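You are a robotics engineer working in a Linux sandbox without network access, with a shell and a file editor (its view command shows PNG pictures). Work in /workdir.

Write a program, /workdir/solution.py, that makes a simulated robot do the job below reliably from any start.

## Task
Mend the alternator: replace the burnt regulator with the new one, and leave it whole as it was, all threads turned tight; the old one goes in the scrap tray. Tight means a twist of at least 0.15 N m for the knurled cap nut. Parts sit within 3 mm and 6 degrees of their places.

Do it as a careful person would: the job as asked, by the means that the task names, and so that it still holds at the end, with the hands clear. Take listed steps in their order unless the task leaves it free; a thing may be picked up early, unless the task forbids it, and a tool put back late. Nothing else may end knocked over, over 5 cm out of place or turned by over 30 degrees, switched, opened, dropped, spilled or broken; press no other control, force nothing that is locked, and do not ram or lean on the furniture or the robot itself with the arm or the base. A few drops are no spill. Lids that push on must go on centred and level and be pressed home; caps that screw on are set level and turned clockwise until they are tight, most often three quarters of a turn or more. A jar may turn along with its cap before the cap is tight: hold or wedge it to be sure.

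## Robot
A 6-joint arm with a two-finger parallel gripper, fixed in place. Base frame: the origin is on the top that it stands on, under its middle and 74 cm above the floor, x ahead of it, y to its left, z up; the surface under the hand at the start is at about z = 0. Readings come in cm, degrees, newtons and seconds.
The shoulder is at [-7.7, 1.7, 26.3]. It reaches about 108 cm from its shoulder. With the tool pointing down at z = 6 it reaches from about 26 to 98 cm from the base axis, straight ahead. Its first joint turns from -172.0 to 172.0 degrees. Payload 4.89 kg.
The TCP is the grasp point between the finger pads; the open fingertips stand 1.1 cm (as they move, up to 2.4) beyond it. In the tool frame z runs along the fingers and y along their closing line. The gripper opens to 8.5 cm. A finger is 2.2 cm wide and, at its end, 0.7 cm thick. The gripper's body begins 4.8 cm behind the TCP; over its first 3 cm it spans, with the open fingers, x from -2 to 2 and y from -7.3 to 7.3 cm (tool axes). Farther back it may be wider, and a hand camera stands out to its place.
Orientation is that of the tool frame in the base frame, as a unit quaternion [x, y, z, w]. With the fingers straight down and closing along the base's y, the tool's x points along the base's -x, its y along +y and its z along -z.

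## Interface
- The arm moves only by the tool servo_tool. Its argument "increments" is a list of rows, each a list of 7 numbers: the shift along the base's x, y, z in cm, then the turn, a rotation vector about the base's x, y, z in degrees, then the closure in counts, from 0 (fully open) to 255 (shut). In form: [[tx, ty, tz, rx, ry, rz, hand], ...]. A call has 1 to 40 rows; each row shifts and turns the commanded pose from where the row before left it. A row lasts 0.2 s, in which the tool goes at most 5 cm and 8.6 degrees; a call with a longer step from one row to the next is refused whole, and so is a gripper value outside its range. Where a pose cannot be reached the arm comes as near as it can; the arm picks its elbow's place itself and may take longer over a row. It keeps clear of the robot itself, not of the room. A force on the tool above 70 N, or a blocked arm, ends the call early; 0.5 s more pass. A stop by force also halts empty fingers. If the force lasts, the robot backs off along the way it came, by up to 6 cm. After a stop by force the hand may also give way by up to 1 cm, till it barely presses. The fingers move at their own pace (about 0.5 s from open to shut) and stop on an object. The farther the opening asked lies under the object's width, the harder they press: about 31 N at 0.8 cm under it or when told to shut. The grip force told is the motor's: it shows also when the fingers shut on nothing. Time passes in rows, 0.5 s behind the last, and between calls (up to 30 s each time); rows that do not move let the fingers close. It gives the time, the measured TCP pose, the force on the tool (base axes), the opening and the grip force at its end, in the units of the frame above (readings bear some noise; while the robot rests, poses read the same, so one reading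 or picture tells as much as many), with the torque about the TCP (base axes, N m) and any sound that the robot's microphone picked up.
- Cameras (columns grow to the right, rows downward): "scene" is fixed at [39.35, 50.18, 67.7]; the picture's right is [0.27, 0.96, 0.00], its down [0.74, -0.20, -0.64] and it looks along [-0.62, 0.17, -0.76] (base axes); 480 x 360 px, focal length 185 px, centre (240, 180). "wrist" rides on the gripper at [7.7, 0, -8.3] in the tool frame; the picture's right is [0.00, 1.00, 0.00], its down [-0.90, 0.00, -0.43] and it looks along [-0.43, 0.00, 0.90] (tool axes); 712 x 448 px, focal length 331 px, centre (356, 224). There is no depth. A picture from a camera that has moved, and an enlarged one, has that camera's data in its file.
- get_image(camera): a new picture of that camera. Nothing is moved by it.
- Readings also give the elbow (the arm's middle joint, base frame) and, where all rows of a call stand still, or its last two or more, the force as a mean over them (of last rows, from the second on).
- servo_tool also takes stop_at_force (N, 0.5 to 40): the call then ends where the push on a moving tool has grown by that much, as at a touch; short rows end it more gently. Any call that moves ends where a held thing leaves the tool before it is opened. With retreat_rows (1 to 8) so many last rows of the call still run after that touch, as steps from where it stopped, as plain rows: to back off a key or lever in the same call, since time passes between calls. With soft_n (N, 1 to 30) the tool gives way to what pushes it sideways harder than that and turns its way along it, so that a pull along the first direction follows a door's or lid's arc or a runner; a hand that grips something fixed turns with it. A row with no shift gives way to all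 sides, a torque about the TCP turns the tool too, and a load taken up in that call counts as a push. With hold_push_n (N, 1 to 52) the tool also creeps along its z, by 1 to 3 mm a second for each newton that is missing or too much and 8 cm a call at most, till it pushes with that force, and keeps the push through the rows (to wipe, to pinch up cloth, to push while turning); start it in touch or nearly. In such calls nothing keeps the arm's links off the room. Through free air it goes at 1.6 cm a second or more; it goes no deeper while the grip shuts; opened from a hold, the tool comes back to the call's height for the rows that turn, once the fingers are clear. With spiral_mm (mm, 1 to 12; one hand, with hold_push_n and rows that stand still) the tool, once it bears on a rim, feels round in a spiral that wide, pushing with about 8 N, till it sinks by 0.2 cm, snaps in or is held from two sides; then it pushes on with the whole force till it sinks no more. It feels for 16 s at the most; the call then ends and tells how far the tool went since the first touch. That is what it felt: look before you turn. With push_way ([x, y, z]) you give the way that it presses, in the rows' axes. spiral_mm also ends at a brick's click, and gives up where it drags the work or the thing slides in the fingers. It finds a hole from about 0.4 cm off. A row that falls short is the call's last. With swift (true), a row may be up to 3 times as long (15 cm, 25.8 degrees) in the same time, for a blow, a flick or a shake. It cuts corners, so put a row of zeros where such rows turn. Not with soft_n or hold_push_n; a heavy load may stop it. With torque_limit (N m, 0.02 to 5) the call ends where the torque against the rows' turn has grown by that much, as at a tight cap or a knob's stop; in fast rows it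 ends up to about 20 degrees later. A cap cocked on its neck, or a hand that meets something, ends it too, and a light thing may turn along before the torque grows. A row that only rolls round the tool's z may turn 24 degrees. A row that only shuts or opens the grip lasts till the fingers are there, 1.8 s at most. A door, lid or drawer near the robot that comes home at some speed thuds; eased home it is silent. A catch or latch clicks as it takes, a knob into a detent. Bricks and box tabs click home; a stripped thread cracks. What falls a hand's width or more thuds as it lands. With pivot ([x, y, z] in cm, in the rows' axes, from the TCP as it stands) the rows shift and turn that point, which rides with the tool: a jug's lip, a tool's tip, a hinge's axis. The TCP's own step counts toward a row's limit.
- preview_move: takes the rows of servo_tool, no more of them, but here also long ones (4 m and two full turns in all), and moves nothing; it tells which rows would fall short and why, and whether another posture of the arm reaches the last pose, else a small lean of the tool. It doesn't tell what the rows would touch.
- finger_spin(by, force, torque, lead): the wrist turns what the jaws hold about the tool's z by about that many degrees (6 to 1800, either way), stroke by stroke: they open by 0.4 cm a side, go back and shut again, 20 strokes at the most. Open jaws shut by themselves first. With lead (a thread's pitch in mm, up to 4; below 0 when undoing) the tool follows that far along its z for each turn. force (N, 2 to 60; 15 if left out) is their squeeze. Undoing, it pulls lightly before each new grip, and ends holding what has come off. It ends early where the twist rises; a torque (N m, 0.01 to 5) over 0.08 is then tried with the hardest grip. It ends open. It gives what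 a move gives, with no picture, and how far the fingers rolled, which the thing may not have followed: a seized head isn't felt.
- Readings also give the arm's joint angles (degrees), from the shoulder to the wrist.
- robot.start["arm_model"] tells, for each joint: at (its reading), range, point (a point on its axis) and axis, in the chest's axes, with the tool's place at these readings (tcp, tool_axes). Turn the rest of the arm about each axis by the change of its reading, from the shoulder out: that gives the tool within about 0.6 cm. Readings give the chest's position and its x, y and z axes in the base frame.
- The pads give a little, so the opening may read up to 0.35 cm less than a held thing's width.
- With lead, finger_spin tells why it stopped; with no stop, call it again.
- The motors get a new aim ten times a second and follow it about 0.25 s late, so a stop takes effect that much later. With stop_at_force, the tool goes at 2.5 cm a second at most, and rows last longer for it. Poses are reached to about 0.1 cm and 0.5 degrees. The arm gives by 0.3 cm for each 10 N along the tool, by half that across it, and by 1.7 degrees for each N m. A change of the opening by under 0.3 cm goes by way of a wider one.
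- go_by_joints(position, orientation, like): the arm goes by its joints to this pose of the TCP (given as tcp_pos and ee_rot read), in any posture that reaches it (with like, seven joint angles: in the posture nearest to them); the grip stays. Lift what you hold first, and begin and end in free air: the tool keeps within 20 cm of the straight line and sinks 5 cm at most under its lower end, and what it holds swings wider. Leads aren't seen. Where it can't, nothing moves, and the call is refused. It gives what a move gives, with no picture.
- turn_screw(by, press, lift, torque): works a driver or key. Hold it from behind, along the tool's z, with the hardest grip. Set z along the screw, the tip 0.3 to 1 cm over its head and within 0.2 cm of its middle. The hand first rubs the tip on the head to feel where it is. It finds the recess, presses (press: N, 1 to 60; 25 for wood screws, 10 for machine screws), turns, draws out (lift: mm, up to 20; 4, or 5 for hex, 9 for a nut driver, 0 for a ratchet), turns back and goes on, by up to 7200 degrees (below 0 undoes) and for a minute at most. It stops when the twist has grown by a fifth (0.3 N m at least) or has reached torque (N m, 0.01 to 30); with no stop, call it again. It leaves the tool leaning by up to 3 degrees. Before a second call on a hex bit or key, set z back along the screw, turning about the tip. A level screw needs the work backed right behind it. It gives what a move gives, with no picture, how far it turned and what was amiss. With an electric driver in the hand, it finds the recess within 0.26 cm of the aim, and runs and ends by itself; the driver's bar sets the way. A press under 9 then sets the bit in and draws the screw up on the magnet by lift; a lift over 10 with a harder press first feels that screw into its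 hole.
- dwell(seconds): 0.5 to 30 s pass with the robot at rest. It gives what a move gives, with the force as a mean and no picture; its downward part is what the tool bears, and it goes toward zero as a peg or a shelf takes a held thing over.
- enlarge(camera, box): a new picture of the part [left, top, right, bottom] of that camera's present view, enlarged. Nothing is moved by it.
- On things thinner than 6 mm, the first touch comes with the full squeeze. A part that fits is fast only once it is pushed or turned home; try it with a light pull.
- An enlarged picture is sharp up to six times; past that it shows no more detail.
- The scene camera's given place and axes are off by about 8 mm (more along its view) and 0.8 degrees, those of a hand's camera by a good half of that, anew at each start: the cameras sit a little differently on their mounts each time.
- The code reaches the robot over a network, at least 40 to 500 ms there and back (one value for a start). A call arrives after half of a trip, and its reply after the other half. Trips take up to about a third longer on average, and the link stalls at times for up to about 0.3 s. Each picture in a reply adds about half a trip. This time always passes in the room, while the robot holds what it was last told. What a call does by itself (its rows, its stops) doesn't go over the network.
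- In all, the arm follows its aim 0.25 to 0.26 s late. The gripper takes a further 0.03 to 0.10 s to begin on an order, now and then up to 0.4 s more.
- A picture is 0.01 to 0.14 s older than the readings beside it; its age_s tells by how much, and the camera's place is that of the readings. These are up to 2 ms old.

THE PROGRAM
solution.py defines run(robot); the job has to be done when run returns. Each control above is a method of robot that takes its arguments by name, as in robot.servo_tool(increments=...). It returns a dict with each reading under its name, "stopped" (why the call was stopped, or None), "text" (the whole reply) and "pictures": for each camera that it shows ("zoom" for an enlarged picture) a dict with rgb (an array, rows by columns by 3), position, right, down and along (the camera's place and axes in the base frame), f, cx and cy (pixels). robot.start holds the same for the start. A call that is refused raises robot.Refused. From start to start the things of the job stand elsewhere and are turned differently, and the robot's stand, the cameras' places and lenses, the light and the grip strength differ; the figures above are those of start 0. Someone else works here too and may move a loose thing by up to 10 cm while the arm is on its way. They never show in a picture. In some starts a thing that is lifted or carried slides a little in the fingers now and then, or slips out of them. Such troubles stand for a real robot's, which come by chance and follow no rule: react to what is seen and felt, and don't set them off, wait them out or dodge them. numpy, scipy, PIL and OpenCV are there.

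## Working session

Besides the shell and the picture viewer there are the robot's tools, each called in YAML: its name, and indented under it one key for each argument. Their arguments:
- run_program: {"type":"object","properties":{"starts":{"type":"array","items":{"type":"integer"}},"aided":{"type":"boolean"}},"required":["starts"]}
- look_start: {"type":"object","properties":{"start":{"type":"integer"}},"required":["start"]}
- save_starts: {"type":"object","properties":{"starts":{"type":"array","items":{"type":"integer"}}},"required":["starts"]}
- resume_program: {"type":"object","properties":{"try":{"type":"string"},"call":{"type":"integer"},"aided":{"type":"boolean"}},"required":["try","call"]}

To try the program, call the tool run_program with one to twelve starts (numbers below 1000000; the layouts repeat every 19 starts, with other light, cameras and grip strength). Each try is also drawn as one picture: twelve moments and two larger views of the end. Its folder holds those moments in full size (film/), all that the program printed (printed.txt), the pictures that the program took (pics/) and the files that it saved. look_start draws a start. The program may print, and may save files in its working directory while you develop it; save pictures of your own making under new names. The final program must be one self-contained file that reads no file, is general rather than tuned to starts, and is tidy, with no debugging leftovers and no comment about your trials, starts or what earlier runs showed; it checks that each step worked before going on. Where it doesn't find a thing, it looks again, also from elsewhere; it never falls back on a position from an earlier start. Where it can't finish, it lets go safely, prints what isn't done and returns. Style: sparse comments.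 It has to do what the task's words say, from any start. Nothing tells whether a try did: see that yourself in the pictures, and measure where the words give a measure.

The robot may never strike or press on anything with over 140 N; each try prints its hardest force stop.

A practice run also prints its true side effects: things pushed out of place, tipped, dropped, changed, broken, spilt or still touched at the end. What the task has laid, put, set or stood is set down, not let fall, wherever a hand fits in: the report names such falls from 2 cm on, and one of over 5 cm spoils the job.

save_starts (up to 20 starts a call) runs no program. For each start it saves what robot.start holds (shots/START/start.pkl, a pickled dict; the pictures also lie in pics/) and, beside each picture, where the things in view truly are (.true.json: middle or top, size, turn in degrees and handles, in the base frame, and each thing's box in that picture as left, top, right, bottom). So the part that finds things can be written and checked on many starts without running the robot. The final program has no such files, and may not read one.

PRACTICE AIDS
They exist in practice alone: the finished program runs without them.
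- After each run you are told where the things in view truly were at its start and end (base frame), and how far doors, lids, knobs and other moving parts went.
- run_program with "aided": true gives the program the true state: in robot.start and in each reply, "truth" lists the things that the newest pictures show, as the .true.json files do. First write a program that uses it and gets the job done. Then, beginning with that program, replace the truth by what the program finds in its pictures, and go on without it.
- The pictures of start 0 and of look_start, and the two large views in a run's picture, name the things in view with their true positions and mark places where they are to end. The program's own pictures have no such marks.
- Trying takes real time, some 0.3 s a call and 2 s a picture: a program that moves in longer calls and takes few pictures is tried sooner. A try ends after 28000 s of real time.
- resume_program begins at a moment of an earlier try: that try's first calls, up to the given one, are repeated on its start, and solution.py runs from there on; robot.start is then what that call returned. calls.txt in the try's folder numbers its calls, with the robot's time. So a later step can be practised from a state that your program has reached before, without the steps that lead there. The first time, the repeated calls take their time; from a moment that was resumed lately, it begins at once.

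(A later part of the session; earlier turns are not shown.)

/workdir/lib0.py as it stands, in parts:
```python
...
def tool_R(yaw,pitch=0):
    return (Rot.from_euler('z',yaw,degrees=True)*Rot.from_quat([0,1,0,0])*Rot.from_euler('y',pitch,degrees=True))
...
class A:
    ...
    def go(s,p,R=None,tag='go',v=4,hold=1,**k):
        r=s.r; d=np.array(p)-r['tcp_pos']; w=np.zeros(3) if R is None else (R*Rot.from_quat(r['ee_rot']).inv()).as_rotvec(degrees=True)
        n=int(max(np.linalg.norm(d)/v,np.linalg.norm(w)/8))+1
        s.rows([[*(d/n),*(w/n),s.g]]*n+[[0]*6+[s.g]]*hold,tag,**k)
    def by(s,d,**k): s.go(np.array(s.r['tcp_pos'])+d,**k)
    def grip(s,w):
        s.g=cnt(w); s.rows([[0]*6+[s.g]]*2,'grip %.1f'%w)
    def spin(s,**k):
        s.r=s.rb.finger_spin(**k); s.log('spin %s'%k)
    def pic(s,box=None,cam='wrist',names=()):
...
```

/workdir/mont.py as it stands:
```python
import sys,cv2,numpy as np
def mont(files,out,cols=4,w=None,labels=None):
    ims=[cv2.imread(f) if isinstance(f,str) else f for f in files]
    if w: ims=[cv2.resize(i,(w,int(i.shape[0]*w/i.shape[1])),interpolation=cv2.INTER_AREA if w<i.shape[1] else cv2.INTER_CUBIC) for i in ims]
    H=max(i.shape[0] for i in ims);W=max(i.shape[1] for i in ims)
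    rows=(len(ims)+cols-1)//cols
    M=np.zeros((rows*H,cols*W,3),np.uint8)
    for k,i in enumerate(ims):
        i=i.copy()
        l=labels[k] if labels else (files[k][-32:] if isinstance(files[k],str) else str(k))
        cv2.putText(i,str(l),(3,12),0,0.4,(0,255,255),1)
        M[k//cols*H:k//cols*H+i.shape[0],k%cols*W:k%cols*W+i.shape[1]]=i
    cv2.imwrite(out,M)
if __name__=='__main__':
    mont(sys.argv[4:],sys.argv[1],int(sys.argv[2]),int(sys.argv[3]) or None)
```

run_program:
  starts: [3]
  aided: true

```text
start 3: the program ran to its end; ended at 206 s after 21 calls; force stops 0; side effects: none; picture: runs/004_start3/film.png
truly, at the start (base frame, cm): regulator middle [13.2, 61.4, 1.1], turned 52.0 degrees; alternator cover middle [16.5, 47.0, 13.7], turned 90.0 degrees; knurled cap nut middle [16.5, 42.8, 14.9], turned 90.0 degrees; knurled cap nut middle [16.5, 51.2, 14.9], turned 90.0 degrees; alt scrap top [27.4, 73.1, 0.4], turned 59.0 degrees
truly, at the end (base frame, cm): regulator middle [13.2, 61.4, 1.1], turned 52.0 degrees; alternator cover middle [16.5, 47.0, 13.7], turned 90.0 degrees; knurled cap nut middle [16.5, 42.8, 15.5], turned -147.0 degrees; knurled cap nut middle [16.5, 51.2, 14.9], turned 90.0 degrees; alt scrap top [27.4, 73.1, 0.4], turned 59.0 degrees; scrap tray middle [27.4, 73.1, 1.4], turned 59.0 degrees
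[0.28, 0.14, 0.48]']
go 18.7 [16.44, 42.84, 16.74] [90.16  0.32 -0.  ] F [-0.1, 0.6, 0.5] T [0.01, 0.0, -0.01] w 3.6 0.1 q7 -31.7 None []
   TRUTH {'name': 'knurled cap nut', 'centre': [16.5, 42.8, 14.9], 'size': [2.2, 2.2, 1.6], 'yaw': 90.0, 'tilt': 0, 'foot_top_z': [14.1, 15.7]}
   TRUTH {'name': 'knurled cap nut', 'centre': [16.5, 51.2, 14.9], 'size': [2.2, 2.2, 1.6], 'yaw': 90.0, 'tilt': 0, 'foot_top_z': [14.1, 15.7]}
spin {'by': -1800, 'lead': -1.0, 'force': 25} 88.2 [16.46, 42.79, 17.04] [-149.26    0.1    -0.5 ] F [0.4, 0.4, 0.7] T [-0.01, 0.01, -0.02] w 3.29 0.1 q7 -152.0 None ['mean force: [0.1, 0.1, -0.25]', 'fingers rolled: -841.0', 'strokes: 7']
   TRUTH {'name': 'knurled cap nut', 'centre': [16.5, 42.8, 15.1], 'size': [2.2, 2.2, 1.6], 'yaw': -148.0, 'tilt': 0, 'foot_top_z': [14.3, 15.9]}
   TRUTH {'name': 'knurled cap nut', 'centre': [16.5, 51.2, 14.9], 'size': [2.2, 2.2, 1.6], 'yaw': 90.0, 'tilt': 0, 'foot_top_z': [14.1, 15.7]}
spin {'by': -1800, 'lead': -1.0, 'force': 25} 158.9 [16.53, 42.81, 17.28] [-149.04   -0.56   -0.32] F [0.1, -0.6, 0.4] T [0.0, -0.01, 0.02] w 3.29 0.0 q7 -152.1 None ['mean force: [-0.01, 0.0, 0.19]', 'fingers rolled: -900.0', 'strokes: 6']
   TRUTH {'name': 'knurled cap nut', 'centre': [16.5, 42.8, 15.4], 'size': [2.2, 2.2, 1.6], 'yaw': 33.0, 'tilt': 0, 'foot_top_z': [14.6, 16.2]}
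   TRUTH {'name': 'knurled cap nut', 'centre': [16.5, 51.2, 14.9], 'size': [2.2, 2.2, 1.6], 'yaw': 90.0, 'tilt': 0, 'foot_top_z': [14.1, 15.7]}
spin {'by': -1800, 'lead': -1.0, 'force': 25} 201.9 [16.44, 42.79, 17.87] [-149.15   -0.55    0.15] F [0.0, 0.0, 0.0] T [-0.01, -0.01, -0.01] w 2.21 30.7 q7 -152.1 it has come off its thread and is still held ['fingers rolled: -540.0', 'strokes: 4', 'stopped: it has come off its thread and is still held']
   TRUTH {'name': 'knurled cap nut', 'centre': [16.5, 42.8, 16.0], 'size': [2.2, 2.2, 1.6], 'yaw': -147.0, 'tilt': 1, 'foot_top_z': [15.2, 16.8]}
   TRUTH {'name': 'knurled cap nut', 'centre': [16.5, 51.2, 14.9], 'size': [2.2, 2.2, 1.6], 'yaw': 90.0, 'tilt': 0, 'foot_top_z': [14.1, 15.7]}
go 205.1 [16.33, 42.76, 20.84] [-149.15   -0.55    0.15] F [-0.4, -0.5, -0.2] T [0.01, 0.0, -0.02] w 3.63 0.0 q7 -152.0 None []
   TRUTH {'name': 'knurled cap nut', 'centre': [16.5, 42.8, 15.5], 'size': [2.2, 2.2, 1.6], 'yaw': -147.0, 'tilt': 0, 'foot_top_z': [14.7, 16.3]}
   TRUTH {'name': 'knurled cap nut', 'centre': [16.5, 51.2, 14.9], 'size': [2.2, 2.2, 1.6], 'yaw': 90.0, 'tilt': 0, 'foot_top_z': [14.1, 15.7]}
```

```bash
cd /workdir; head -9 runs/004_start3/printed.txt; ls runs/004_start3 runs/004_start3/pics; python3 mont.py tmp/a.png 3 640 $(ls runs/004_start3/pics/*.png | sed -n '3,$p')
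```

```text
grip 3.6 2.7 [17.56, 40.42, 37.0] [ 0.  0. -0.] F [0.3, 0.2, -0.2] T [0.05, 0.01, 0.0] w 3.6 0.0 q7 55.4 None ['mean force: [-0.18, -0.04, -0.02]']
go 6.2 [16.46, 42.92, 22.11] [89.92 -0.08  0.08] F [0.2, -0.5, -0.1] T [0.04, -0.02, -0.01] w 3.6 0.0 q7 -31.2 None []
still 7.7 [16.46, 42.92, 22.12] [89.84 -0.16 -0.  ] F [-0.8, -0.1, 0.2] T [-0.01, -0.01, -0.02] w 3.6 0.1 q7 -31.1 None ['mean force: [-0.07, -0.07, 0.18]']
go 9.0 [16.52, 42.78, 21.9] [90.16  0.32 -0.  ] F [-0.1, 0.1, 0.3] T [-0.01, -0.03, -0.03] w 3.6 0.1 q7 -31.8 None []
go 10.2 [16.5, 42.79, 22.01] [90.16 -0.24 -0.08] F [-0.9, 0.3, -0.1] T [0.02, -0.02, 0.01] w 3.6 0.2 q7 -31.6 None []
go 15.9 [16.55, 42.74, 16.42] [89.68 -0.08 -0.08] F [0.4, 0.9, 0.7] T [0.02, -0.02, -0.01] w 3.6 0.0 q7 -31.1 stopped in row 21: the force on the tool changed by as much as was asked; the commanded pose now lies on the row's line, as far along as the tool got ["stopped in row 21: the force on the tool changed by as much as was asked; the commanded pose now lies on the row's line, as far along as the tool got"]
still 17.4 [16.54, 42.74, 16.42] [89.68 -0.24 -0.08] F [-0.7, 0.4, 0.4] T [0.01, 0.02, -0.01] w 3.6 0.0 q7 -31.1 None ['mean force: [0.28, 0.14, 0.48]']
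go 18.7 [16.44, 42.84, 16.74] [90.16  0.32 -0.  ] F [-0.1, 0.6, 0.5] T [0.01, 0.0, -0.01] w 3.6 0.1 q7 -31.7 None []
   TRUTH {'name': 'knurled cap nut', 'centre': [16.5, 42.8, 14.9], 'size': [2.2, 2.2, 1.6], 'yaw': 90.0, 'tilt': 0, 'foot_top_z': [14.1, 15.7]}
runs/004_start3:
calls.txt
film
film.png
pics
printed.txt
r001.pkl
r002.pkl
r003.pkl
r004.pkl
r005.pkl
r006.pkl
r007.pkl
r008.pkl
r009.pkl
solution.py

runs/004_start3/pics:
000_scene.json
000_scene.png
000_wrist.json
000_wrist.png
001_zoom.json
001_zoom.png
002_zoom.json
002_zoom.png
009_wrist.json
009_wrist.png
014_wrist.json
014_wrist.png
017_wrist.json
017_wrist.png
020_wrist.json
020_wrist.png
023_wrist.json
023_wrist.png
025_wrist.json
025_wrist.png
026_zoom.json
026_zoom.png
```

View /workdir/tmp/a.png

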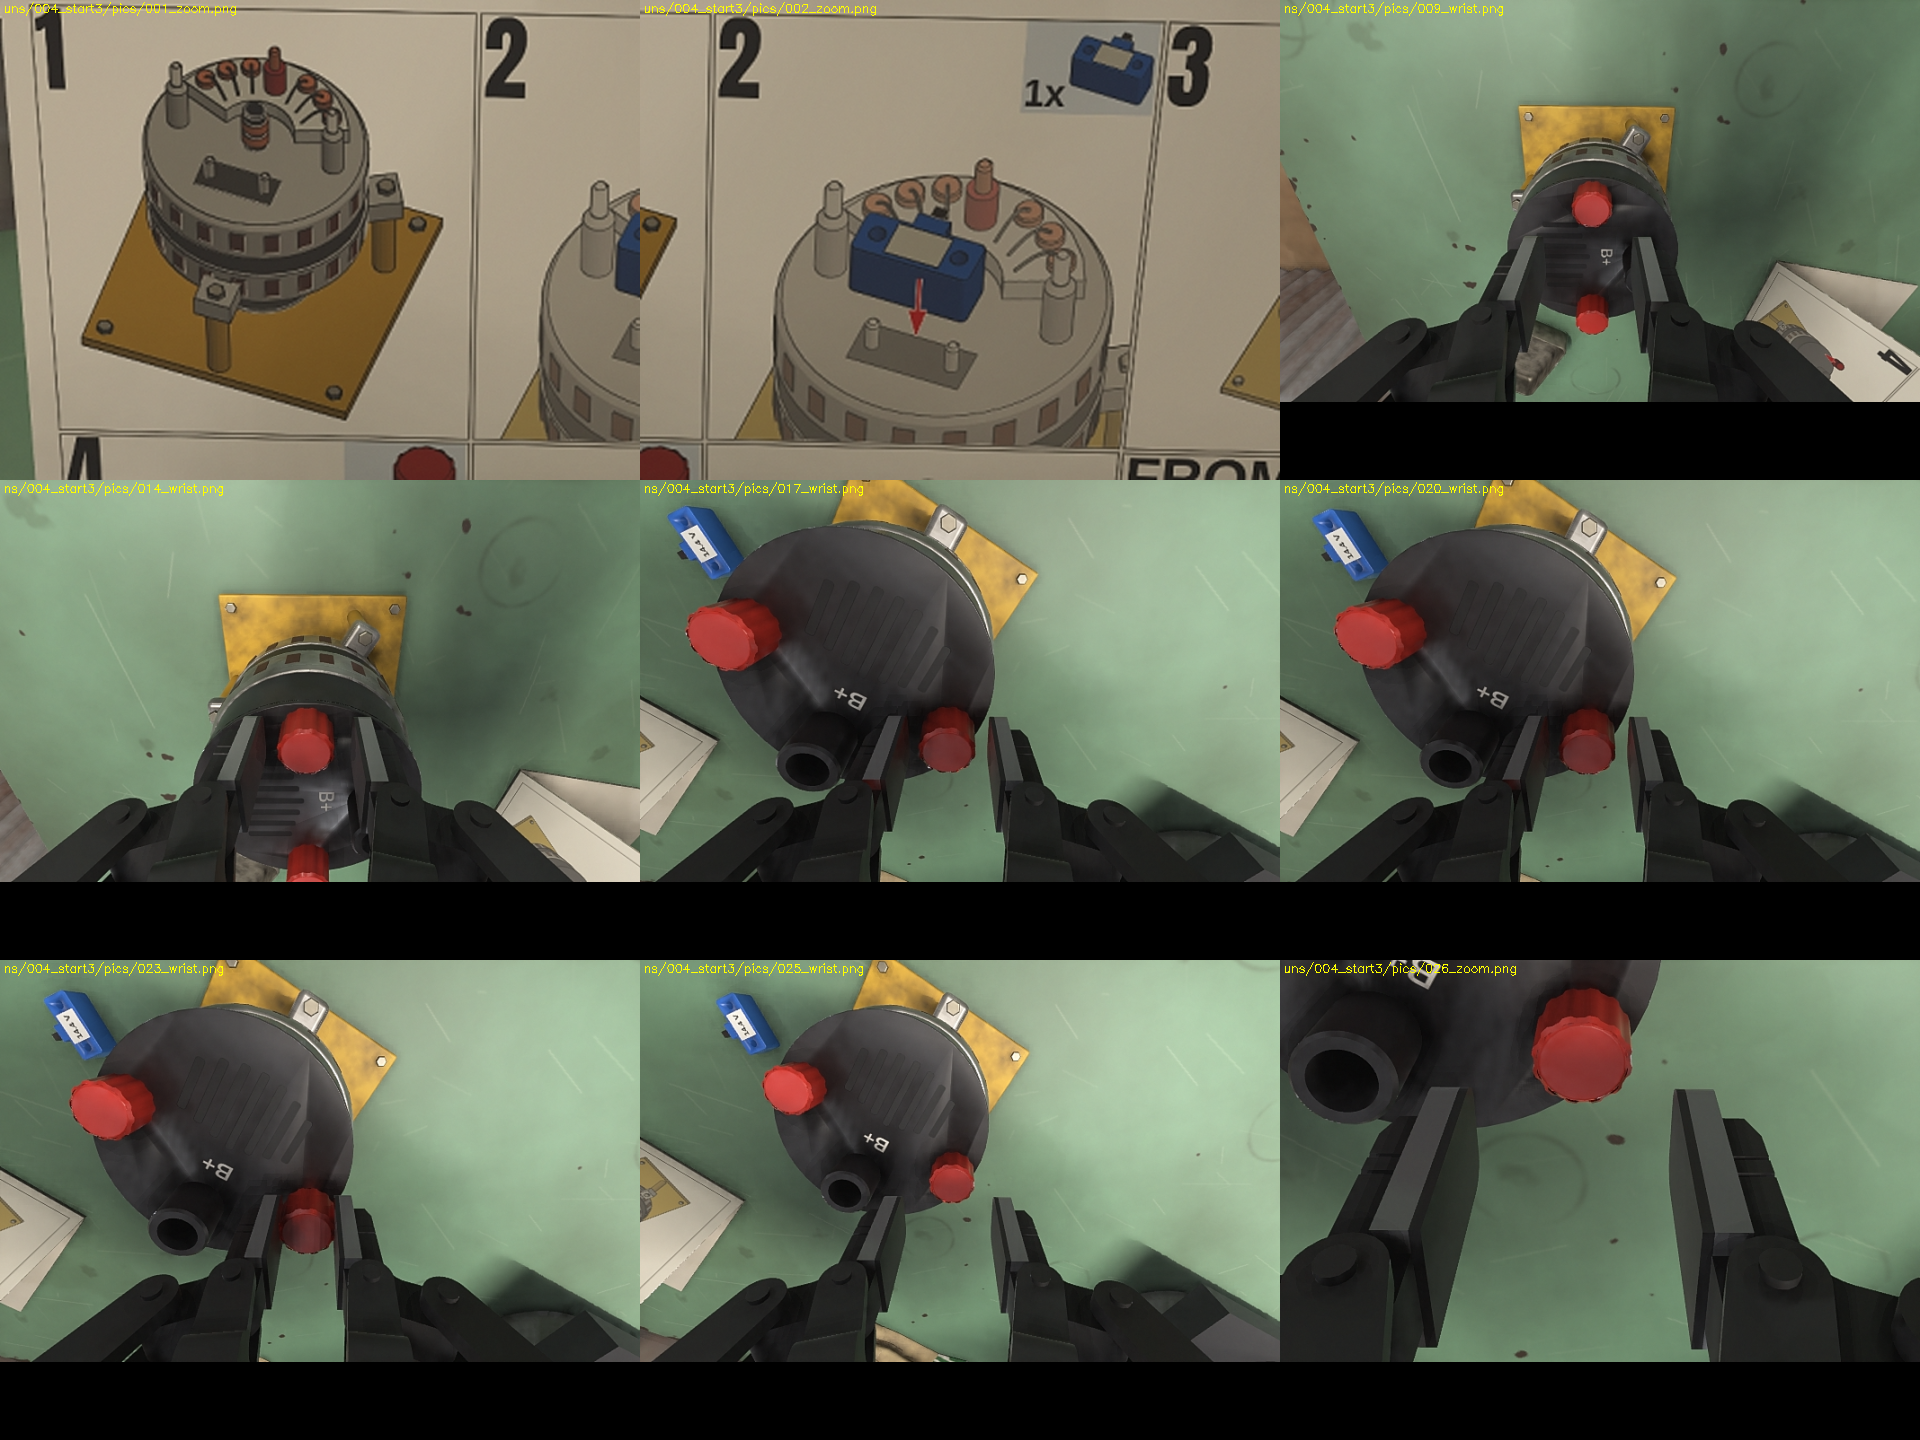

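```bash
cd /workdir; tail -7 runs/004_start3/calls.txt; cat lib0.py > solution.py; cat >> solution.py <<'E'
def run(robot):
    a=A(robot,255)
    a.by([0,0,4],v=0.5)
    a.pic([236,170,476,370],names=['nut'])
    a.go([30,36,22],tool_R(150))
    a.go([30,36,4],tool_R(90))
    a.go([30,36,2.0],v=0.15,stop_at_force=3)
    a.pic([236,170,476,370],names=['nut'])
    a.grip(3.6)
    a.go([30,36,22])
    a.go([16.5,51.2,22],tool_R(90))
    a.go([16.5,51.2,16.75],tool_R(90))
    for i in range(4):
        a.spin(by=-1800,lead=-1.0,force=25)
        if a.r['grip_force']>3: break
    a.g=255
    a.by([0,0,4],v=0.5)
    a.go([30,42,22],tool_R(150))
    a.go([30,42,4],tool_R(90))
    a.go([30,42,2.0],v=0.15,stop_at_force=3)
    a.grip(3.6)
    a.go([30,42,24])
    a.go([17,47,22],tool_R(0))
    a.pic([200,20,520,300],names=['nut','cover'])
    a.go([13.2,47,21],tool_R(0))
    a.go([13.2,47,16.9],tool_R(0))
    a.pic()
    a.grip(0)
    a.by([0,0,1],v=0.2)
    a.pic(names=['cover'])
    a.by([0,0,5],v=0.4,hold=3)
    a.pic(names=['cover','regul'])
    a.go([4,33,23],tool_R(0))
    a.go([4,33,8],tool_R(0))
    a.go([4,33,5],v=0.15,stop_at_force=3)
    a.pic(names=['cover','regul'])
    a.grip(3.6)
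    a.go([4,33,23],tool_R(0))
    a.grip(8.5)
    a.go([20,47,20],tool_R(0))
    a.pic(names=[''])
    a.pic([200,20,520,300])
    a.go([16.5,47,20],tool_R(90))
    a.pic([200,60,520,340])
    a.go([16.5,47,20],tool_R(180))
    a.pic([200,60,520,340],names=['regul'])
E
```

```text
15 158.9 s finger_spin
16 159.3 s get_image
17 201.9 s finger_spin
18 202.4 s get_image
19 205.1 s servo_tool
20 205.5 s get_image
21 206.1 s enlarge
```

resume_program:
  try: "004_start3"
  call: 17
  aided: true

```text
start 3: the program ran to its end; ended at 455 s after 43 calls; force stops 0; side effects: none; picture: runs/005_start3/film.png
truly, at the start (base frame, cm): regulator middle [13.2, 61.4, 1.1], turned 52.0 degrees; alternator cover middle [16.5, 47.0, 13.7], turned 90.0 degrees; knurled cap nut middle [16.5, 42.8, 14.9], turned 90.0 degrees; knurled cap nut middle [16.5, 51.2, 14.9], turned 90.0 degrees; alt scrap top [27.4, 73.1, 0.4], turned 59.0 degrees
truly, at the end (base frame, cm): regulator middle [13.2, 61.4, 1.1], turned 52.0 degrees; alternator cover middle [7.1, 32.9, 2.7], turned 89.0 degrees; knurled cap nut middle [30.0, 36.2, 0.8], turned 92.0 degrees; knurled cap nut middle [29.9, 42.1, 0.8], turned 92.0 degrees; burnt regulator middle [19.1, 47.0, 12.1], turned 90.0 degrees; alt scrap top [27.4, 73.1, 0.4], turned 59.0 degrees; scrap tray middle [27.4, 73.1, 1.4], turned 59.0 degrees; leaflet middle [-10.9, 79.8, 13.3], turned 79.0 degrees
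the commanded pose now lies on the row's line, as far along as the tool got"]
   TRUTH {'name': 'regulator', 'centre': [13.2, 61.4, 1.1], 'size': [4.4, 2.4, 2.2], 'yaw': 52.0, 'tilt': 0, 'foot_top_z': [0.0, 2.2]}
   TRUTH {'name': 'alternator cover', 'centre': [7.2, 32.9, 2.7], 'size': [11.0, 11.0, 5.3], 'yaw': 89.0, 'tilt': 0, 'foot_top_z': [0.0, 5.3]}
grip 3.6 439.4 [3.9, 32.96, 5.95] [-0.23 -0.11 -0.11] F [0.1, -0.3, -0.1] T [-0.03, -0.02, -0.01] w 3.58 0.0 q7 70.0 None ['mean force: [0.2, -0.1, 0.44]']
go 441.2 [4.0, 33.03, 21.01] [ 0.23 -0.11 -0.11] F [-0.1, 0.1, -0.4] T [0.03, -0.01, -0.05] w 3.58 0.0 q7 69.4 None ["out of reach, approached as far as the arm can: row 5 (row 5: the arm would meet the robot's body; short by 2.0 cm and 0.0 degrees)"]
grip 8.5 442.9 [4.0, 33.04, 21.01] [ 0.23 -0.12 -0.23] F [0.1, -0.8, -0.8] T [0.01, 0.01, -0.01] w 8.52 0.0 q7 69.4 None ['mean force: [-0.14, 0.02, 0.19]']
go 445.2 [20.12, 46.92, 19.82] [-0.23  0.23  0.34] F [0.0, -0.1, -0.8] T [-0.02, 0.04, -0.01] w 8.52 0.0 q7 57.4 None []
   TRUTH {'name': 'regulator', 'centre': [13.2, 61.4, 1.1], 'size': [4.4, 2.4, 2.2], 'yaw': 52.0, 'tilt': 0, 'foot_top_z': [0.0, 2.2]}
   TRUTH {'name': 'alternator cover', 'centre': [7.1, 32.9, 2.7], 'size': [11.0, 11.0, 5.3], 'yaw': 89.0, 'tilt': 0, 'foot_top_z': [0.0, 5.3]}
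   TRUTH {'name': 'knurled cap nut', 'centre': [30.0, 36.2, 0.8], 'size': [2.2, 2.2, 1.6], 'yaw': 92.0, 'tilt': 0, 'foot_top_z': [0.0, 1.6]}
   TRUTH {'name': 'knurled cap nut', 'centre': [29.9, 42.1, 0.8], 'size': [2.2, 2.2, 1.6], 'yaw': 92.0, 'tilt': 0, 'foot_top_z': [0.0, 1.6]}
   TRUTH {'name': 'burnt regulator', 'centre': [19.1, 47.0, 12.1], 'size': [4.4, 2.4, 2.2], 'yaw': 90.0, 'tilt': 0, 'foot_top_z': [11.0, 13.2]}
   TRUTH {'name': 'alt scrap', 'top': [27.4, 73.1, 0.4], 'size': [11.4, 9.4], 'yaw': 59.0}
   TRUTH {'name': 'scrap tray', 'centre': [27.4, 73.1, 1.4], 'size': [12.0, 10.0, 2.8], 'yaw': 59.0, 'tilt': 0, 'foot_top_z': [0.0, 2.8]}
go 449.9 [16.36, 47.16, 20.08] [90.32 -0.16  0.32] F [-0.4, 0.5, 0.3] T [-0.03, -0.04, -0.01] w 8.52 0.0 q7 -28.8 None []
go 454.0 [16.48, 46.94, 20.02] [179.89  -0.11  -0.23] F [0.8, -0.5, 0.1] T [0.02, -0.01, 0.02] w 8.52 0.1 q7 -118.5 None []
   TRUTH {'name': 'regulator', 'centre': [13.2, 61.4, 1.1], 'size': [4.4, 2.4, 2.2], 'yaw': 52.0, 'tilt': 0, 'foot_top_z': [0.0, 2.2]}
   TRUTH {'name': 'burnt regulator', 'centre': [19.1, 47.0, 12.1], 'size': [4.4, 2.4, 2.2], 'yaw': 90.0, 'tilt': 0, 'foot_top_z': [11.0, 13.2]}
```

```bash
cd /workdir; head -44 runs/005_start3/printed.txt | cut -c1-210 | grep -v "^grip"; python3 mont.py tmp/a.png 3 640 $(ls runs/005_start3/pics/*.png | tail -11)
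```

```text
go 204.9 [16.38, 42.75, 21.83] [-149.15   -0.52    0.26] F [0.9, -0.5, -0.3] T [0.01, -0.04, 0.0] w 2.22 30.8 q7 -152.1 None []
   TRUTH {'name': 'knurled cap nut', 'centre': [16.4, 42.8, 20.0], 'size': [2.2, 2.2, 1.6], 'yaw': -147.0, 'tilt': 1, 'foot_top_z': [19.2, 20.8]}
   TRUTH {'name': 'knurled cap nut', 'centre': [16.5, 51.2, 14.9], 'size': [2.2, 2.2, 1.6], 'yaw': 90.0, 'tilt': 0, 'foot_top_z': [14.1, 15.7]}
go 208.3 [30.06, 36.03, 21.99] [150.2    0.11   0.03] F [-1.1, 0.2, -0.6] T [-0.02, -0.01, -0.01] w 2.22 30.5 q7 -112.0 None []
go 211.0 [29.8, 35.9, 4.03] [90.   -0.24 -0.24] F [-0.8, -1.2, -0.2] T [0.0, -0.03, -0.01] w 2.22 30.2 q7 -51.5 None []
go 214.1 [30.05, 36.18, 2.68] [90.08 -0.08 -0.24] F [1.0, 0.6, -0.5] T [0.01, -0.01, -0.02] w 2.22 31.0 q7 -51.5 stopped in row 11: the force on the tool changed by as much as was asked; the commanded pose now 
   TRUTH {'name': 'knurled cap nut', 'centre': [30.0, 36.2, 0.8], 'size': [2.2, 2.2, 1.6], 'yaw': 92.0, 'tilt': 0, 'foot_top_z': [0.0, 1.6]}
   TRUTH {'name': 'knurled cap nut', 'centre': [16.5, 51.2, 14.9], 'size': [2.2, 2.2, 1.6], 'yaw': 90.0, 'tilt': 0, 'foot_top_z': [14.1, 15.7]}
go 218.3 [29.94, 35.98, 22.12] [90.08 -0.24 -0.24] F [-0.2, 0.3, 0.2] T [0.01, 0.0, -0.01] w 3.59 0.1 q7 -51.6 None []
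go 220.6 [16.49, 51.22, 21.85] [90.16  0.16 -0.  ] F [0.0, -0.2, 0.9] T [0.0, 0.0, -0.03] w 3.59 0.0 q7 -26.6 None []
go 222.3 [16.56, 51.15, 16.73] [89.59  0.24  0.08] F [0.6, -0.2, 0.4] T [0.02, 0.03, 0.02] w 3.59 0.1 q7 -26.2 None []
spin {'by': -1800, 'lead': -1.0, 'force': 25} 296.8 [16.46, 51.21, 17.01] [-150.09   -0.26   -0.52] F [0.3, -0.3, 0.4] T [0.02, -0.04, 0.02] w 3.29 0.0 q7 -146.0 None ['mean force: [0.09, 0.0, -0.1]', 'fingers 
spin {'by': -1800, 'lead': -1.0, 'force': 25} 367.0 [16.48, 51.22, 17.26] [-140.38   -0.47    0.05] F [0.5, -0.3, 0.1] T [0.01, 0.0, 0.03] w 3.29 0.0 q7 -155.9 None ['mean force: [0.02, 0.03, -0.32]', 'fingers 
spin {'by': -1800, 'lead': -1.0, 'force': 25} 397.0 [16.5, 51.19, 17.82] [-140.48   -0.18    0.19] F [0.1, -0.2, -0.5] T [-0.01, 0.01, -0.01] w 2.17 31.3 q7 -155.9 it has come off its thread and is still held [
go 399.9 [16.41, 51.2, 21.79] [-140.48   -0.18    0.19] F [-0.7, 0.2, -0.9] T [0.0, -0.02, -0.02] w 2.17 30.7 q7 -155.8 None []
go 402.8 [29.98, 41.97, 21.93] [150.2   0.2  -0.3] F [-1.1, 0.6, -0.2] T [0.0, -0.01, 0.01] w 2.17 31.1 q7 -106.0 None []
go 405.5 [30.11, 41.93, 4.03] [89.84 -0.24 -0.08] F [0.5, 0.6, -0.7] T [0.0, 0.04, 0.02] w 2.17 31.1 q7 -45.7 None []
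go 408.8 [29.96, 42.07, 2.59] [89.84 -0.24 -0.08] F [0.4, 0.0, 0.9] T [-0.03, 0.01, 0.02] w 2.17 30.4 q7 -45.5 stopped in row 12: the force on the tool changed by as much as was asked; the commanded pose now li
go 412.6 [29.88, 42.15, 24.07] [89.84 -0.32 -0.  ] F [-0.1, 0.7, 0.3] T [0.0, -0.02, -0.04] w 3.62 0.1 q7 -45.4 None []
go 416.1 [17.29, 46.78, 21.99] [ 0.23  0.23 -0.  ] F [-0.3, -0.1, 0.0] T [0.0, 0.0, 0.01] w 3.62 0.2 q7 60.0 None []
   TRUTH {'name': 'alternator cover', 'centre': [16.5, 47.0, 13.7], 'size': [11.0, 11.0, 5.3], 'yaw': 90.0, 'tilt': 0, 'foot_top_z': [11.0, 16.3]}
   TRUTH {'name': 'knurled cap nut', 'centre': [30.0, 36.2, 0.8], 'size': [2.2, 2.2, 1.6], 'yaw': 92.0, 'tilt': 0, 'foot_top_z': [0.0, 1.6]}
   TRUTH {'name': 'knurled cap nut', 'centre': [29.9, 42.1, 0.8], 'size': [2.2, 2.2, 1.6], 'yaw': 92.0, 'tilt': 0, 'foot_top_z': [0.0, 1.6]}
go 418.2 [13.03, 47.0, 20.93] [-0.23 -0.34 -0.12] F [-0.6, -0.2, -0.4] T [0.0, -0.01, 0.04] w 3.62 0.1 q7 65.5 None []
go 419.7 [13.26, 47.01, 16.96] [0.34 0.34 0.34] F [-0.3, 0.7, -0.2] T [-0.04, 0.01, 0.0] w 3.62 0.0 q7 64.4 None []
go 424.1 [13.27, 47.06, 17.95] [0.34 0.34 0.34] F [0.1, -0.1, -1.1] T [0.01, 0.02, -0.02] w 2.4 31.5 q7 64.4 None []
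   TRUTH {'name': 'alternator cover', 'centre': [16.5, 47.1, 14.6], 'size': [11.0, 11.0, 5.3], 'yaw': 90.0, 'tilt': 0, 'foot_top_z': [12.0, 17.3]}
go 428.8 [13.29, 47.01, 22.84] [0.34 0.34 0.34] F [0.6, -0.5, -1.0] T [0.02, 0.01, 0.04] w 2.4 30.6 q7 64.3 None ['mean force: [0.23, 0.0, -0.43]']
   TRUTH {'name': 'regulator', 'centre': [13.2, 61.4, 1.1], 'size': [4.4, 2.4, 2.2], 'yaw': 52.0, 'tilt': 0, 'foot_top_z': [0.0, 2.2]}
   TRUTH {'name': 'alternator cover', 'centre': [16.5, 47.0, 19.5], 'size': [11.0, 11.0, 5.3], 'yaw': 90.0, 'tilt': 0, 'foot_top_z': [16.9, 22.2]}
go 431.3 [4.82, 34.15, 23.03] [-0.23 -0.11 -0.11] F [-0.9, 0.5, -0.3] T [0.01, 0.01, 0.0] w 2.4 30.8 q7 69.2 None ["out of reach, approached as far as the arm can: row 5 (row 5: the arm would meet the robot's b
go 433.2 [3.89, 32.91, 7.86] [-0.23 -0.11 -0.11] F [-0.1, -0.3, -0.4] T [-0.01, 0.0, -0.02] w 2.4 31.2 q7 70.0 None []
go 437.3 [3.9, 32.96, 5.96] [-0.23 -0.11 -0.11] F [0.1, -0.6, 1.7] T [0.02, 0.03, 0.01] w 2.4 30.7 q7 70.0 stopped in row 16: the force on the tool changed by as much as was asked; the commanded pose now lies o
   TRUTH {'name': 'regulator', 'centre': [13.2, 61.4, 1.1], 'size': [4.4, 2.4, 2.2], 'yaw': 52.0, 'tilt': 0, 'foot_top_z': [0.0, 2.2]}
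   TRUTH {'name': 'alternator cover', 'centre': [7.2, 32.9, 2.7], 'size': [11.0, 11.0, 5.3], 'yaw': 89.0, 'tilt': 0, 'foot_top_z': [0.0, 5.3]}
go 441.2 [4.0, 33.03, 21.01] [ 0.23 -0.11 -0.11] F [-0.1, 0.1, -0.4] T [0.03, -0.01, -0.05] w 3.58 0.0 q7 69.4 None ["out of reach, approached as far as the arm can: row 5 (row 5: the arm would meet the robot's
go 445.2 [20.12, 46.92, 19.82] [-0.23  0.23  0.34] F [0.0, -0.1, -0.8] T [-0.02, 0.04, -0.01] w 8.52 0.0 q7 57.4 None []
   TRUTH {'name': 'regulator', 'centre': [13.2, 61.4, 1.1], 'size': [4.4, 2.4, 2.2], 'yaw': 52.0, 'tilt': 0, 'foot_top_z': [0.0, 2.2]}
   TRUTH {'name': 'alternator cover', 'centre': [7.1, 32.9, 2.7], 'size': [11.0, 11.0, 5.3], 'yaw': 89.0, 'tilt': 0, 'foot_top_z': [0.0, 5.3]}
```

View /workdir/tmp/a.png

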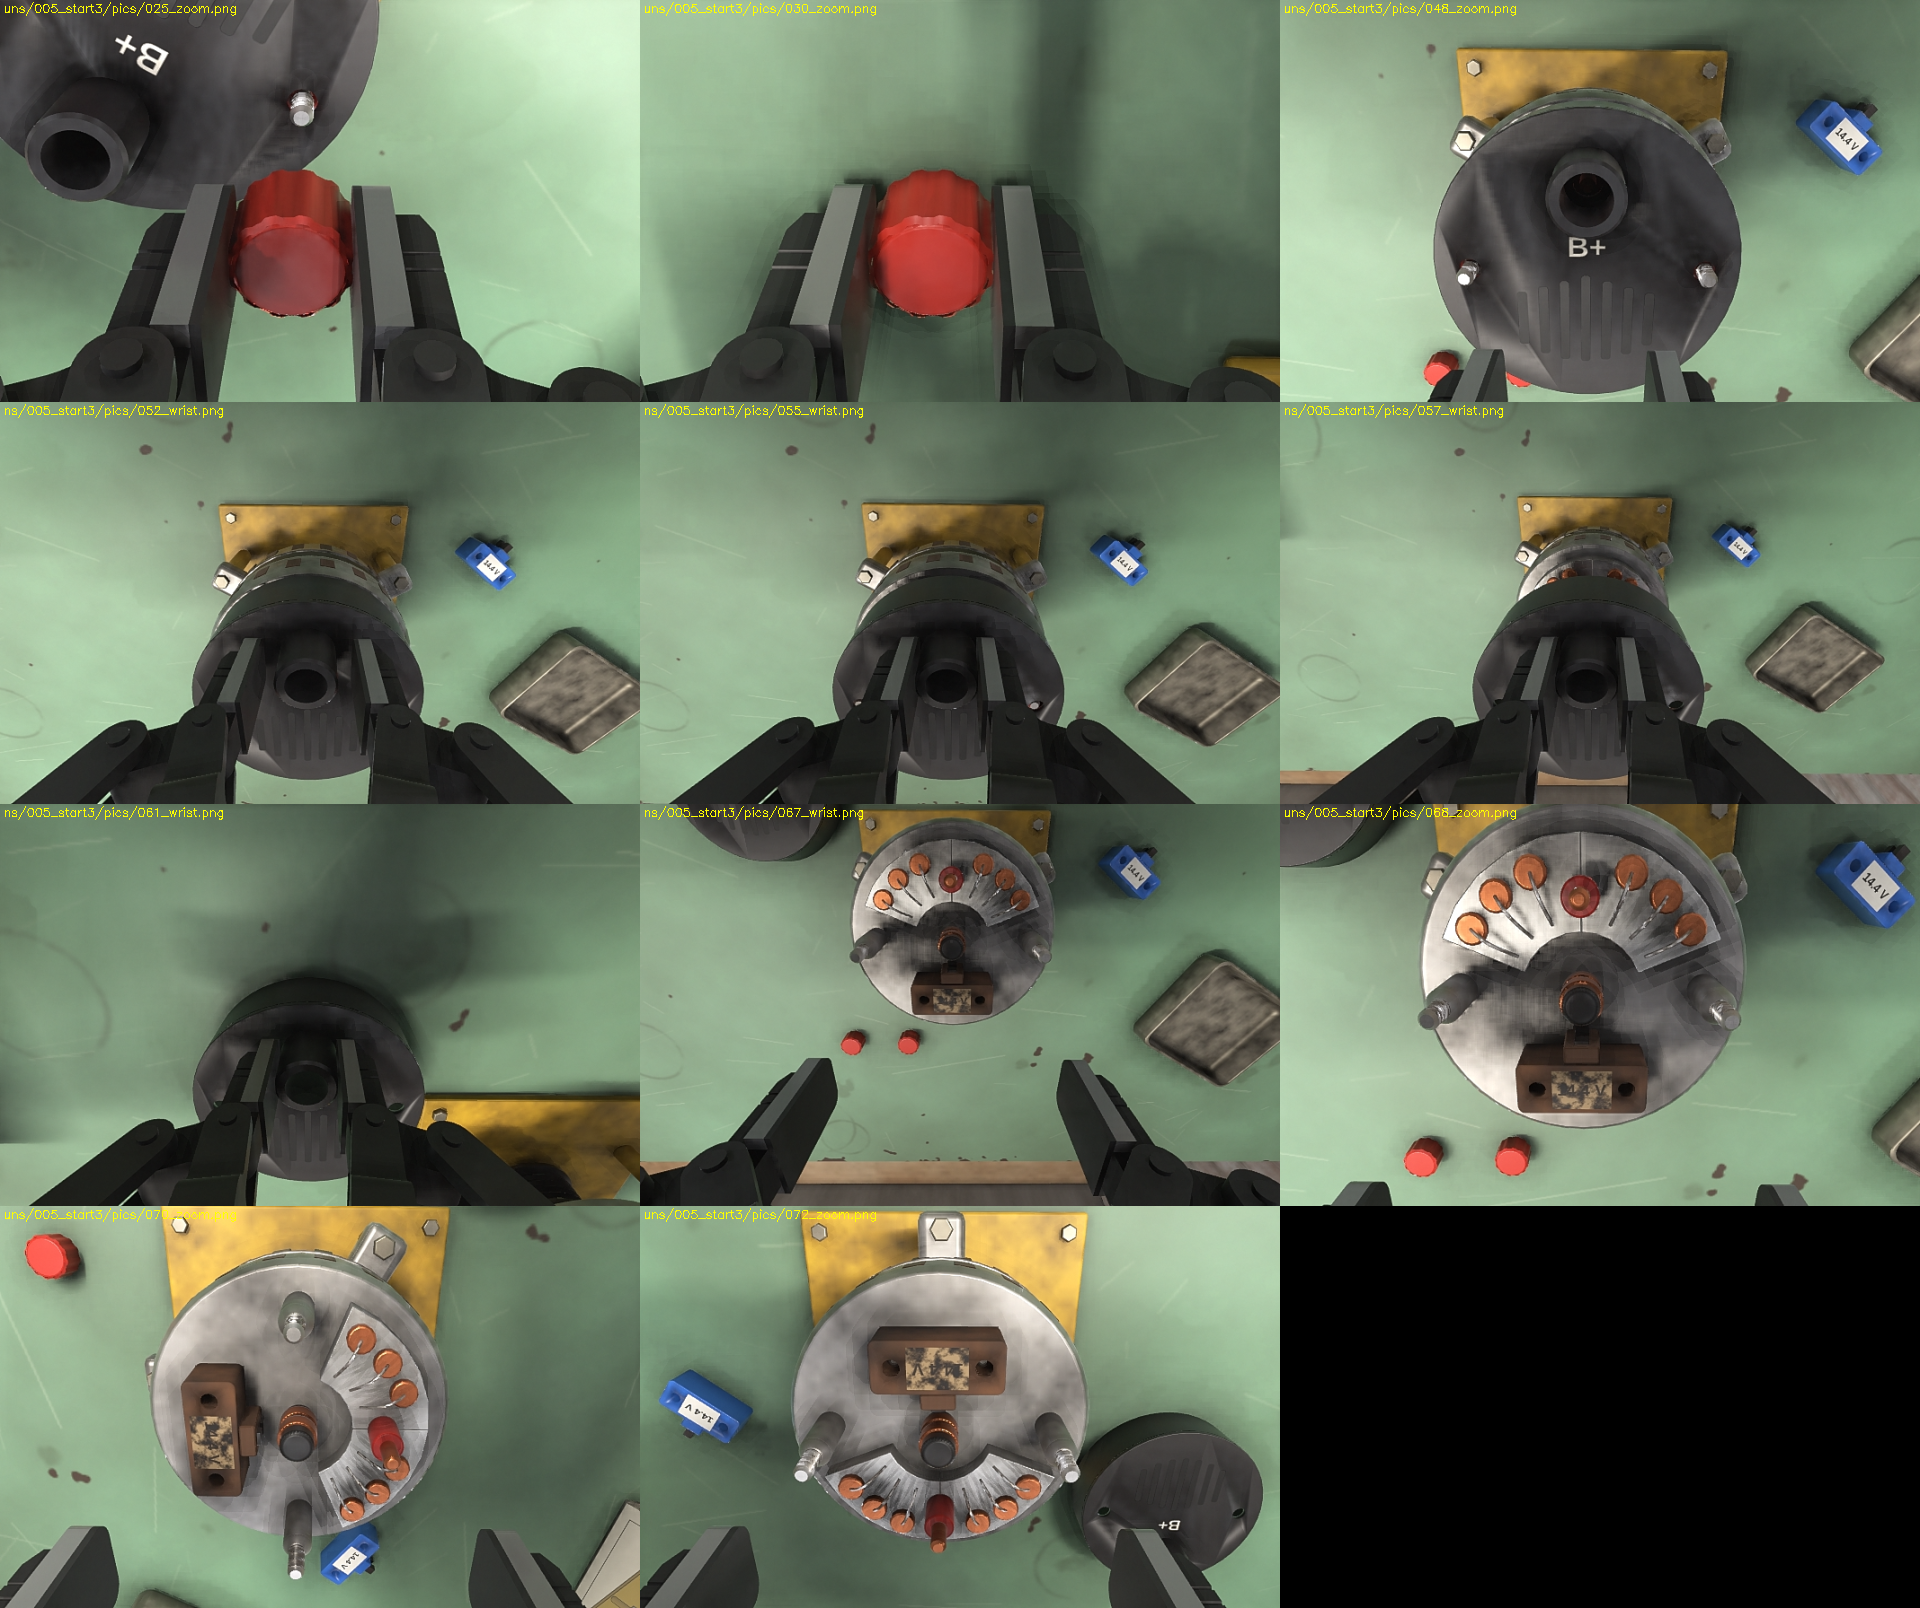

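```bash
cd /workdir; cat lib0.py > solution.py; cat >> solution.py <<'E'
def run(robot):
    r=robot.start
    cmd=np.array(r['tcp_pos'])
    def mv(d,n=1,hold=1,w=(0,0,0)):
        nonlocal cmd
        d=np.array(d,float); cmd=cmd+d
        r=robot.servo_tool(increments=[[*map(float,d/n),*[x/n for x in w],0]]*n+[[0]*7]*hold)
        e=(Rot.from_quat(r['ee_rot'])*Rot.from_quat([0,1,0,0]).inv()).as_rotvec(degrees=True)
        print(r['time'],np.round(d,2),w,'err',np.round(r['tcp_pos']-cmd,2),np.round(e,2),r['joint angles'])
    mv(np.array([10,62,30])-cmd,8)
    mv([0,0,0]);mv([0,0,0],hold=8)
    for i in range(3): mv([0,0,-1],2)
    for i in range(2): mv([0,0,1],2)
    for i in range(2): mv([0,0,-1],6)
    for i in range(7): mv([0.05,0,0])
    for i in range(7): mv([-0.05,0,0])
    for i in range(5): mv([0,0.05,0])
    for i in range(5): mv([0,-0.05,0])
    for i in range(3): mv([0,0.05,-0.3])
    for i in range(3): mv([0,-0.05,-0.3])
    for i in range(3): mv([0,0,0],w=(0,0,0.3))
    for i in range(3): mv([0,0,0],w=(0,0,-0.3))
    mv([0,0,10],3,0)
    mv([0,0,0],1,0)
    mv([0,0,0],1,0)
E
```

```text
(no output)
```

run_program:
  starts: [3]
  aided: true

```text
start 3: the program ran to its end; ended at 69 s after 49 calls; force stops 0; side effects: none; picture: runs/006_start3/film.png
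truly, at the start (base frame, cm): regulator middle [13.2, 61.4, 1.1], turned 52.0 degrees; alternator cover middle [16.5, 47.0, 13.7], turned 90.0 degrees; knurled cap nut middle [16.5, 42.8, 14.9], turned 90.0 degrees; knurled cap nut middle [16.5, 51.2, 14.9], turned 90.0 degrees; alt scrap top [27.4, 73.1, 0.4], turned 59.0 degrees
truly, at the end (base frame, cm): regulator middle [13.2, 61.4, 1.1], turned 52.0 degrees; alternator cover middle [16.5, 47.0, 13.7], turned 90.0 degrees; knurled cap nut middle [16.5, 42.8, 14.9], turned 90.0 degrees; knurled cap nut middle [16.5, 51.2, 14.9], turned 90.0 degrees; alt scrap top [27.4, 73.1, 0.4], turned 59.0 degrees; leaflet middle [-10.9, 79.8, 13.3], turned 79.0 degrees; scrap tray middle [27.4, 73.1, 1.4], turned 59.0 degrees
0. 0. 0.] [73.8, 20.1, 0.0, 92.5, 112.6, 90.0, 73.8]
42.0 [0.   0.05 0.  ] (0, 0, 0) err [ 0.03 -0.01 -0.02] [0. 0. 0.] [73.9, 20.2, 0.0, 92.4, 112.6, 90.0, 73.9]
43.3 [0.   0.05 0.  ] (0, 0, 0) err [ 0.03 -0.06 -0.02] [0. 0. 0.] [73.9, 20.2, 0.0, 92.4, 112.6, 90.0, 73.9]
44.6 [ 0.   -0.05  0.  ] (0, 0, 0) err [ 0.03 -0.02 -0.03] [0. 0. 0.] [73.9, 20.2, 0.0, 92.4, 112.6, 90.0, 73.9]
45.9 [ 0.   -0.05  0.  ] (0, 0, 0) err [ 0.03  0.03 -0.03] [0. 0. 0.] [73.9, 20.2, 0.0, 92.4, 112.6, 90.0, 73.9]
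47.2 [ 0.   -0.05  0.  ] (0, 0, 0) err [ 0.01  0.   -0.05] [0. 0. 0.] [73.9, 20.1, 0.0, 92.6, 112.6, 90.0, 73.9]
48.5 [ 0.   -0.05  0.  ] (0, 0, 0) err [-0.01  0.04  0.05] [0. 0. 0.] [73.9, 20.0, 0.0, 92.5, 112.5, 90.0, 73.9]
49.8 [ 0.   -0.05  0.  ] (0, 0, 0) err [-0.01  0.    0.03] [0. 0. 0.] [73.9, 19.9, 0.0, 92.7, 112.5, 90.0, 73.9]
51.1 [ 0.    0.05 -0.3 ] (0, 0, 0) err [ 0.    0.04 -0.08] [0. 0. 0.] [73.9, 20.2, 0.0, 92.8, 113.1, 90.0, 73.9]
52.4 [ 0.    0.05 -0.3 ] (0, 0, 0) err [ 0.01 -0.01 -0.04] [0. 0. 0.] [73.9, 20.4, 0.0, 93.1, 113.4, 90.0, 73.9]
53.7 [ 0.    0.05 -0.3 ] (0, 0, 0) err [ 0.01  0.06 -0.09] [0. 0. 0.] [73.9, 20.7, 0.0, 93.2, 113.9, 90.0, 73.9]
55.0 [ 0.   -0.05 -0.3 ] (0, 0, 0) err [ 0.    0.   -0.09] [0. 0. 0.] [73.9, 20.7, 0.0, 93.6, 114.3, 90.0, 73.9]
56.3 [ 0.   -0.05 -0.3 ] (0, 0, 0) err [ 0.01  0.04 -0.07] [0. 0. 0.] [73.9, 20.9, 0.0, 93.8, 114.7, 90.0, 73.9]
57.6 [ 0.   -0.05 -0.3 ] (0, 0, 0) err [ 0.06  0.   -0.06] [0. 0. 0.] [73.8, 20.9, 0.0, 94.2, 115.1, 90.0, 73.8]
58.9 [0. 0. 0.] (0, 0, 0.3) err [ 0.06  0.01 -0.06] [0. 0. 0.] [73.8, 20.9, 0.0, 94.2, 115.1, 90.0, 73.8]
60.1 [0. 0. 0.] (0, 0, 0.3) err [ 0.02  0.   -0.16] [0.   0.   0.46] [73.8, 21.0, 0.0, 94.3, 115.3, 90.0, 73.3]
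61.5 [0. 0. 0.] (0, 0, 0.3) err [ 0.02  0.   -0.15] [0.   0.   1.03] [73.8, 21.0, 0.0, 94.3, 115.3, 90.0, 72.8]
62.8 [0. 0. 0.] (0, 0, -0.3) err [ 0.02 -0.01 -0.15] [0.   0.   0.46] [73.8, 21.0, 0.0, 94.3, 115.3, 90.0, 73.3]
64.0 [0. 0. 0.] (0, 0, -0.3) err [ 0.02 -0.01 -0.15] [0.   0.   0.46] [73.8, 21.0, 0.0, 94.3, 115.3, 90.0, 73.3]
65.3 [0. 0. 0.] (0, 0, -0.3) err [ 0.02 -0.03 -0.06] [0. 0. 0.] [73.8, 20.9, 0.0, 94.2, 115.1, 90.0, 73.8]
66.8 [ 0.  0. 10.] (0, 0, 0) err [ 0.01  0.04 -0.03] [0.11 0.   0.  ] [73.8, 16.7, 0.0, 84.6, 101.3, 90.0, 73.8]
67.9 [0. 0. 0.] (0, 0, 0) err [ 0.01  0.05 -0.08] [0. 0. 0.] [73.8, 16.8, 0.0, 84.5, 101.3, 90.0, 73.8]
69.0 [0. 0. 0.] (0, 0, 0) err [ 0.01  0.05 -0.07] [0. 0. 0.] [73.8, 16.8, 0.0, 84.5, 101.3, 90.0, 73.8]
```

```bash
cd /workdir; head -20 runs/006_start3/printed.txt
```

```text
2.6 [-7.56 21.58 -7.  ] (0, 0, 0) err [ 0.07 -0.02 -0.23] [0. 0. 0.] [73.8, 18.6, 0.0, 90.2, 108.8, 90.0, 73.8]
3.8 [0. 0. 0.] (0, 0, 0) err [ 0.09 -0.06 -0.23] [0. 0. 0.] [73.8, 18.5, 0.0, 90.3, 108.8, 90.0, 73.8]
6.6 [0. 0. 0.] (0, 0, 0) err [ 0.09 -0.06 -0.23] [0. 0. 0.] [73.8, 18.5, 0.0, 90.3, 108.8, 90.0, 73.8]
8.1 [ 0.  0. -1.] (0, 0, 0) err [ 0.09  0.03 -0.09] [0. 0. 0.] [73.8, 19.0, 0.0, 90.9, 109.9, 90.0, 73.8]
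9.6 [ 0.  0. -1.] (0, 0, 0) err [ 0.07 -0.06 -0.06] [0. 0. 0.] [73.8, 19.4, 0.0, 91.9, 111.3, 90.0, 73.8]
11.0 [ 0.  0. -1.] (0, 0, 0) err [-0.01 -0.05 -0.06] [0. 0. 0.] [73.8, 19.9, 0.0, 92.8, 112.7, 90.0, 73.8]
12.5 [0. 0. 1.] (0, 0, 0) err [ 0.02 -0.05 -0.08] [0. 0. 0.] [73.8, 19.4, 0.0, 92.0, 111.4, 90.0, 73.8]
14.1 [0. 0. 1.] (0, 0, 0) err [ 0.01  0.01 -0.1 ] [0. 0. 0.] [73.8, 19.0, 0.0, 91.0, 110.0, 90.0, 73.8]
16.4 [ 0.  0. -1.] (0, 0, 0) err [0.02 0.01 0.  ] [0. 0. 0.] [73.8, 19.4, 0.0, 91.8, 111.2, 90.0, 73.8]
18.7 [ 0.  0. -1.] (0, 0, 0) err [ 0.06 -0.01 -0.03] [0. 0. 0.] [73.8, 19.9, 0.0, 92.7, 112.6, 90.0, 73.8]
20.0 [0.05 0.   0.  ] (0, 0, 0) err [ 0.01  0.   -0.03] [0. 0. 0.] [73.8, 19.9, 0.0, 92.7, 112.6, 90.0, 73.8]
21.3 [0.05 0.   0.  ] (0, 0, 0) err [ 0.04 -0.01 -0.07] [0. 0. 0.] [73.7, 20.0, 0.0, 92.7, 112.7, 90.0, 73.7]
22.6 [0.05 0.   0.  ] (0, 0, 0) err [-0.01 -0.01 -0.07] [0. 0. 0.] [73.7, 20.0, 0.0, 92.7, 112.7, 90.0, 73.7]
23.9 [0.05 0.   0.  ] (0, 0, 0) err [ 0.02 -0.01 -0.1 ] [0. 0. 0.] [73.6, 19.9, 0.0, 92.8, 112.7, 90.0, 73.6]
25.1 [0.05 0.   0.  ] (0, 0, 0) err [-0.03 -0.01 -0.1 ] [0. 0. 0.] [73.6, 19.9, 0.0, 92.8, 112.7, 90.0, 73.6]
26.4 [0.05 0.   0.  ] (0, 0, 0) err [ 0.03 -0.01 -0.09] [0. 0. 0.] [73.5, 19.9, 0.0, 92.8, 112.7, 90.0, 73.5]
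27.8 [0.05 0.   0.  ] (0, 0, 0) err [-0.03 -0.01 -0.09] [0. 0. 0.] [73.6, 19.9, 0.0, 92.8, 112.7, 90.0, 73.5]
29.0 [-0.05  0.    0.  ] (0, 0, 0) err [ 0.02 -0.01 -0.09] [0. 0. 0.] [73.6, 19.9, 0.0, 92.8, 112.7, 90.0, 73.5]
30.3 [-0.05  0.    0.  ] (0, 0, 0) err [ 0.01 -0.03 -0.06] [0. 0. 0.] [73.6, 19.9, 0.0, 92.7, 112.7, 90.0, 73.6]
31.6 [-0.05  0.    0.  ] (0, 0, 0) err [ 0.06 -0.03 -0.06] [0. 0. 0.] [73.6, 19.9, 0.0, 92.7, 112.7, 90.0, 73.6]
```

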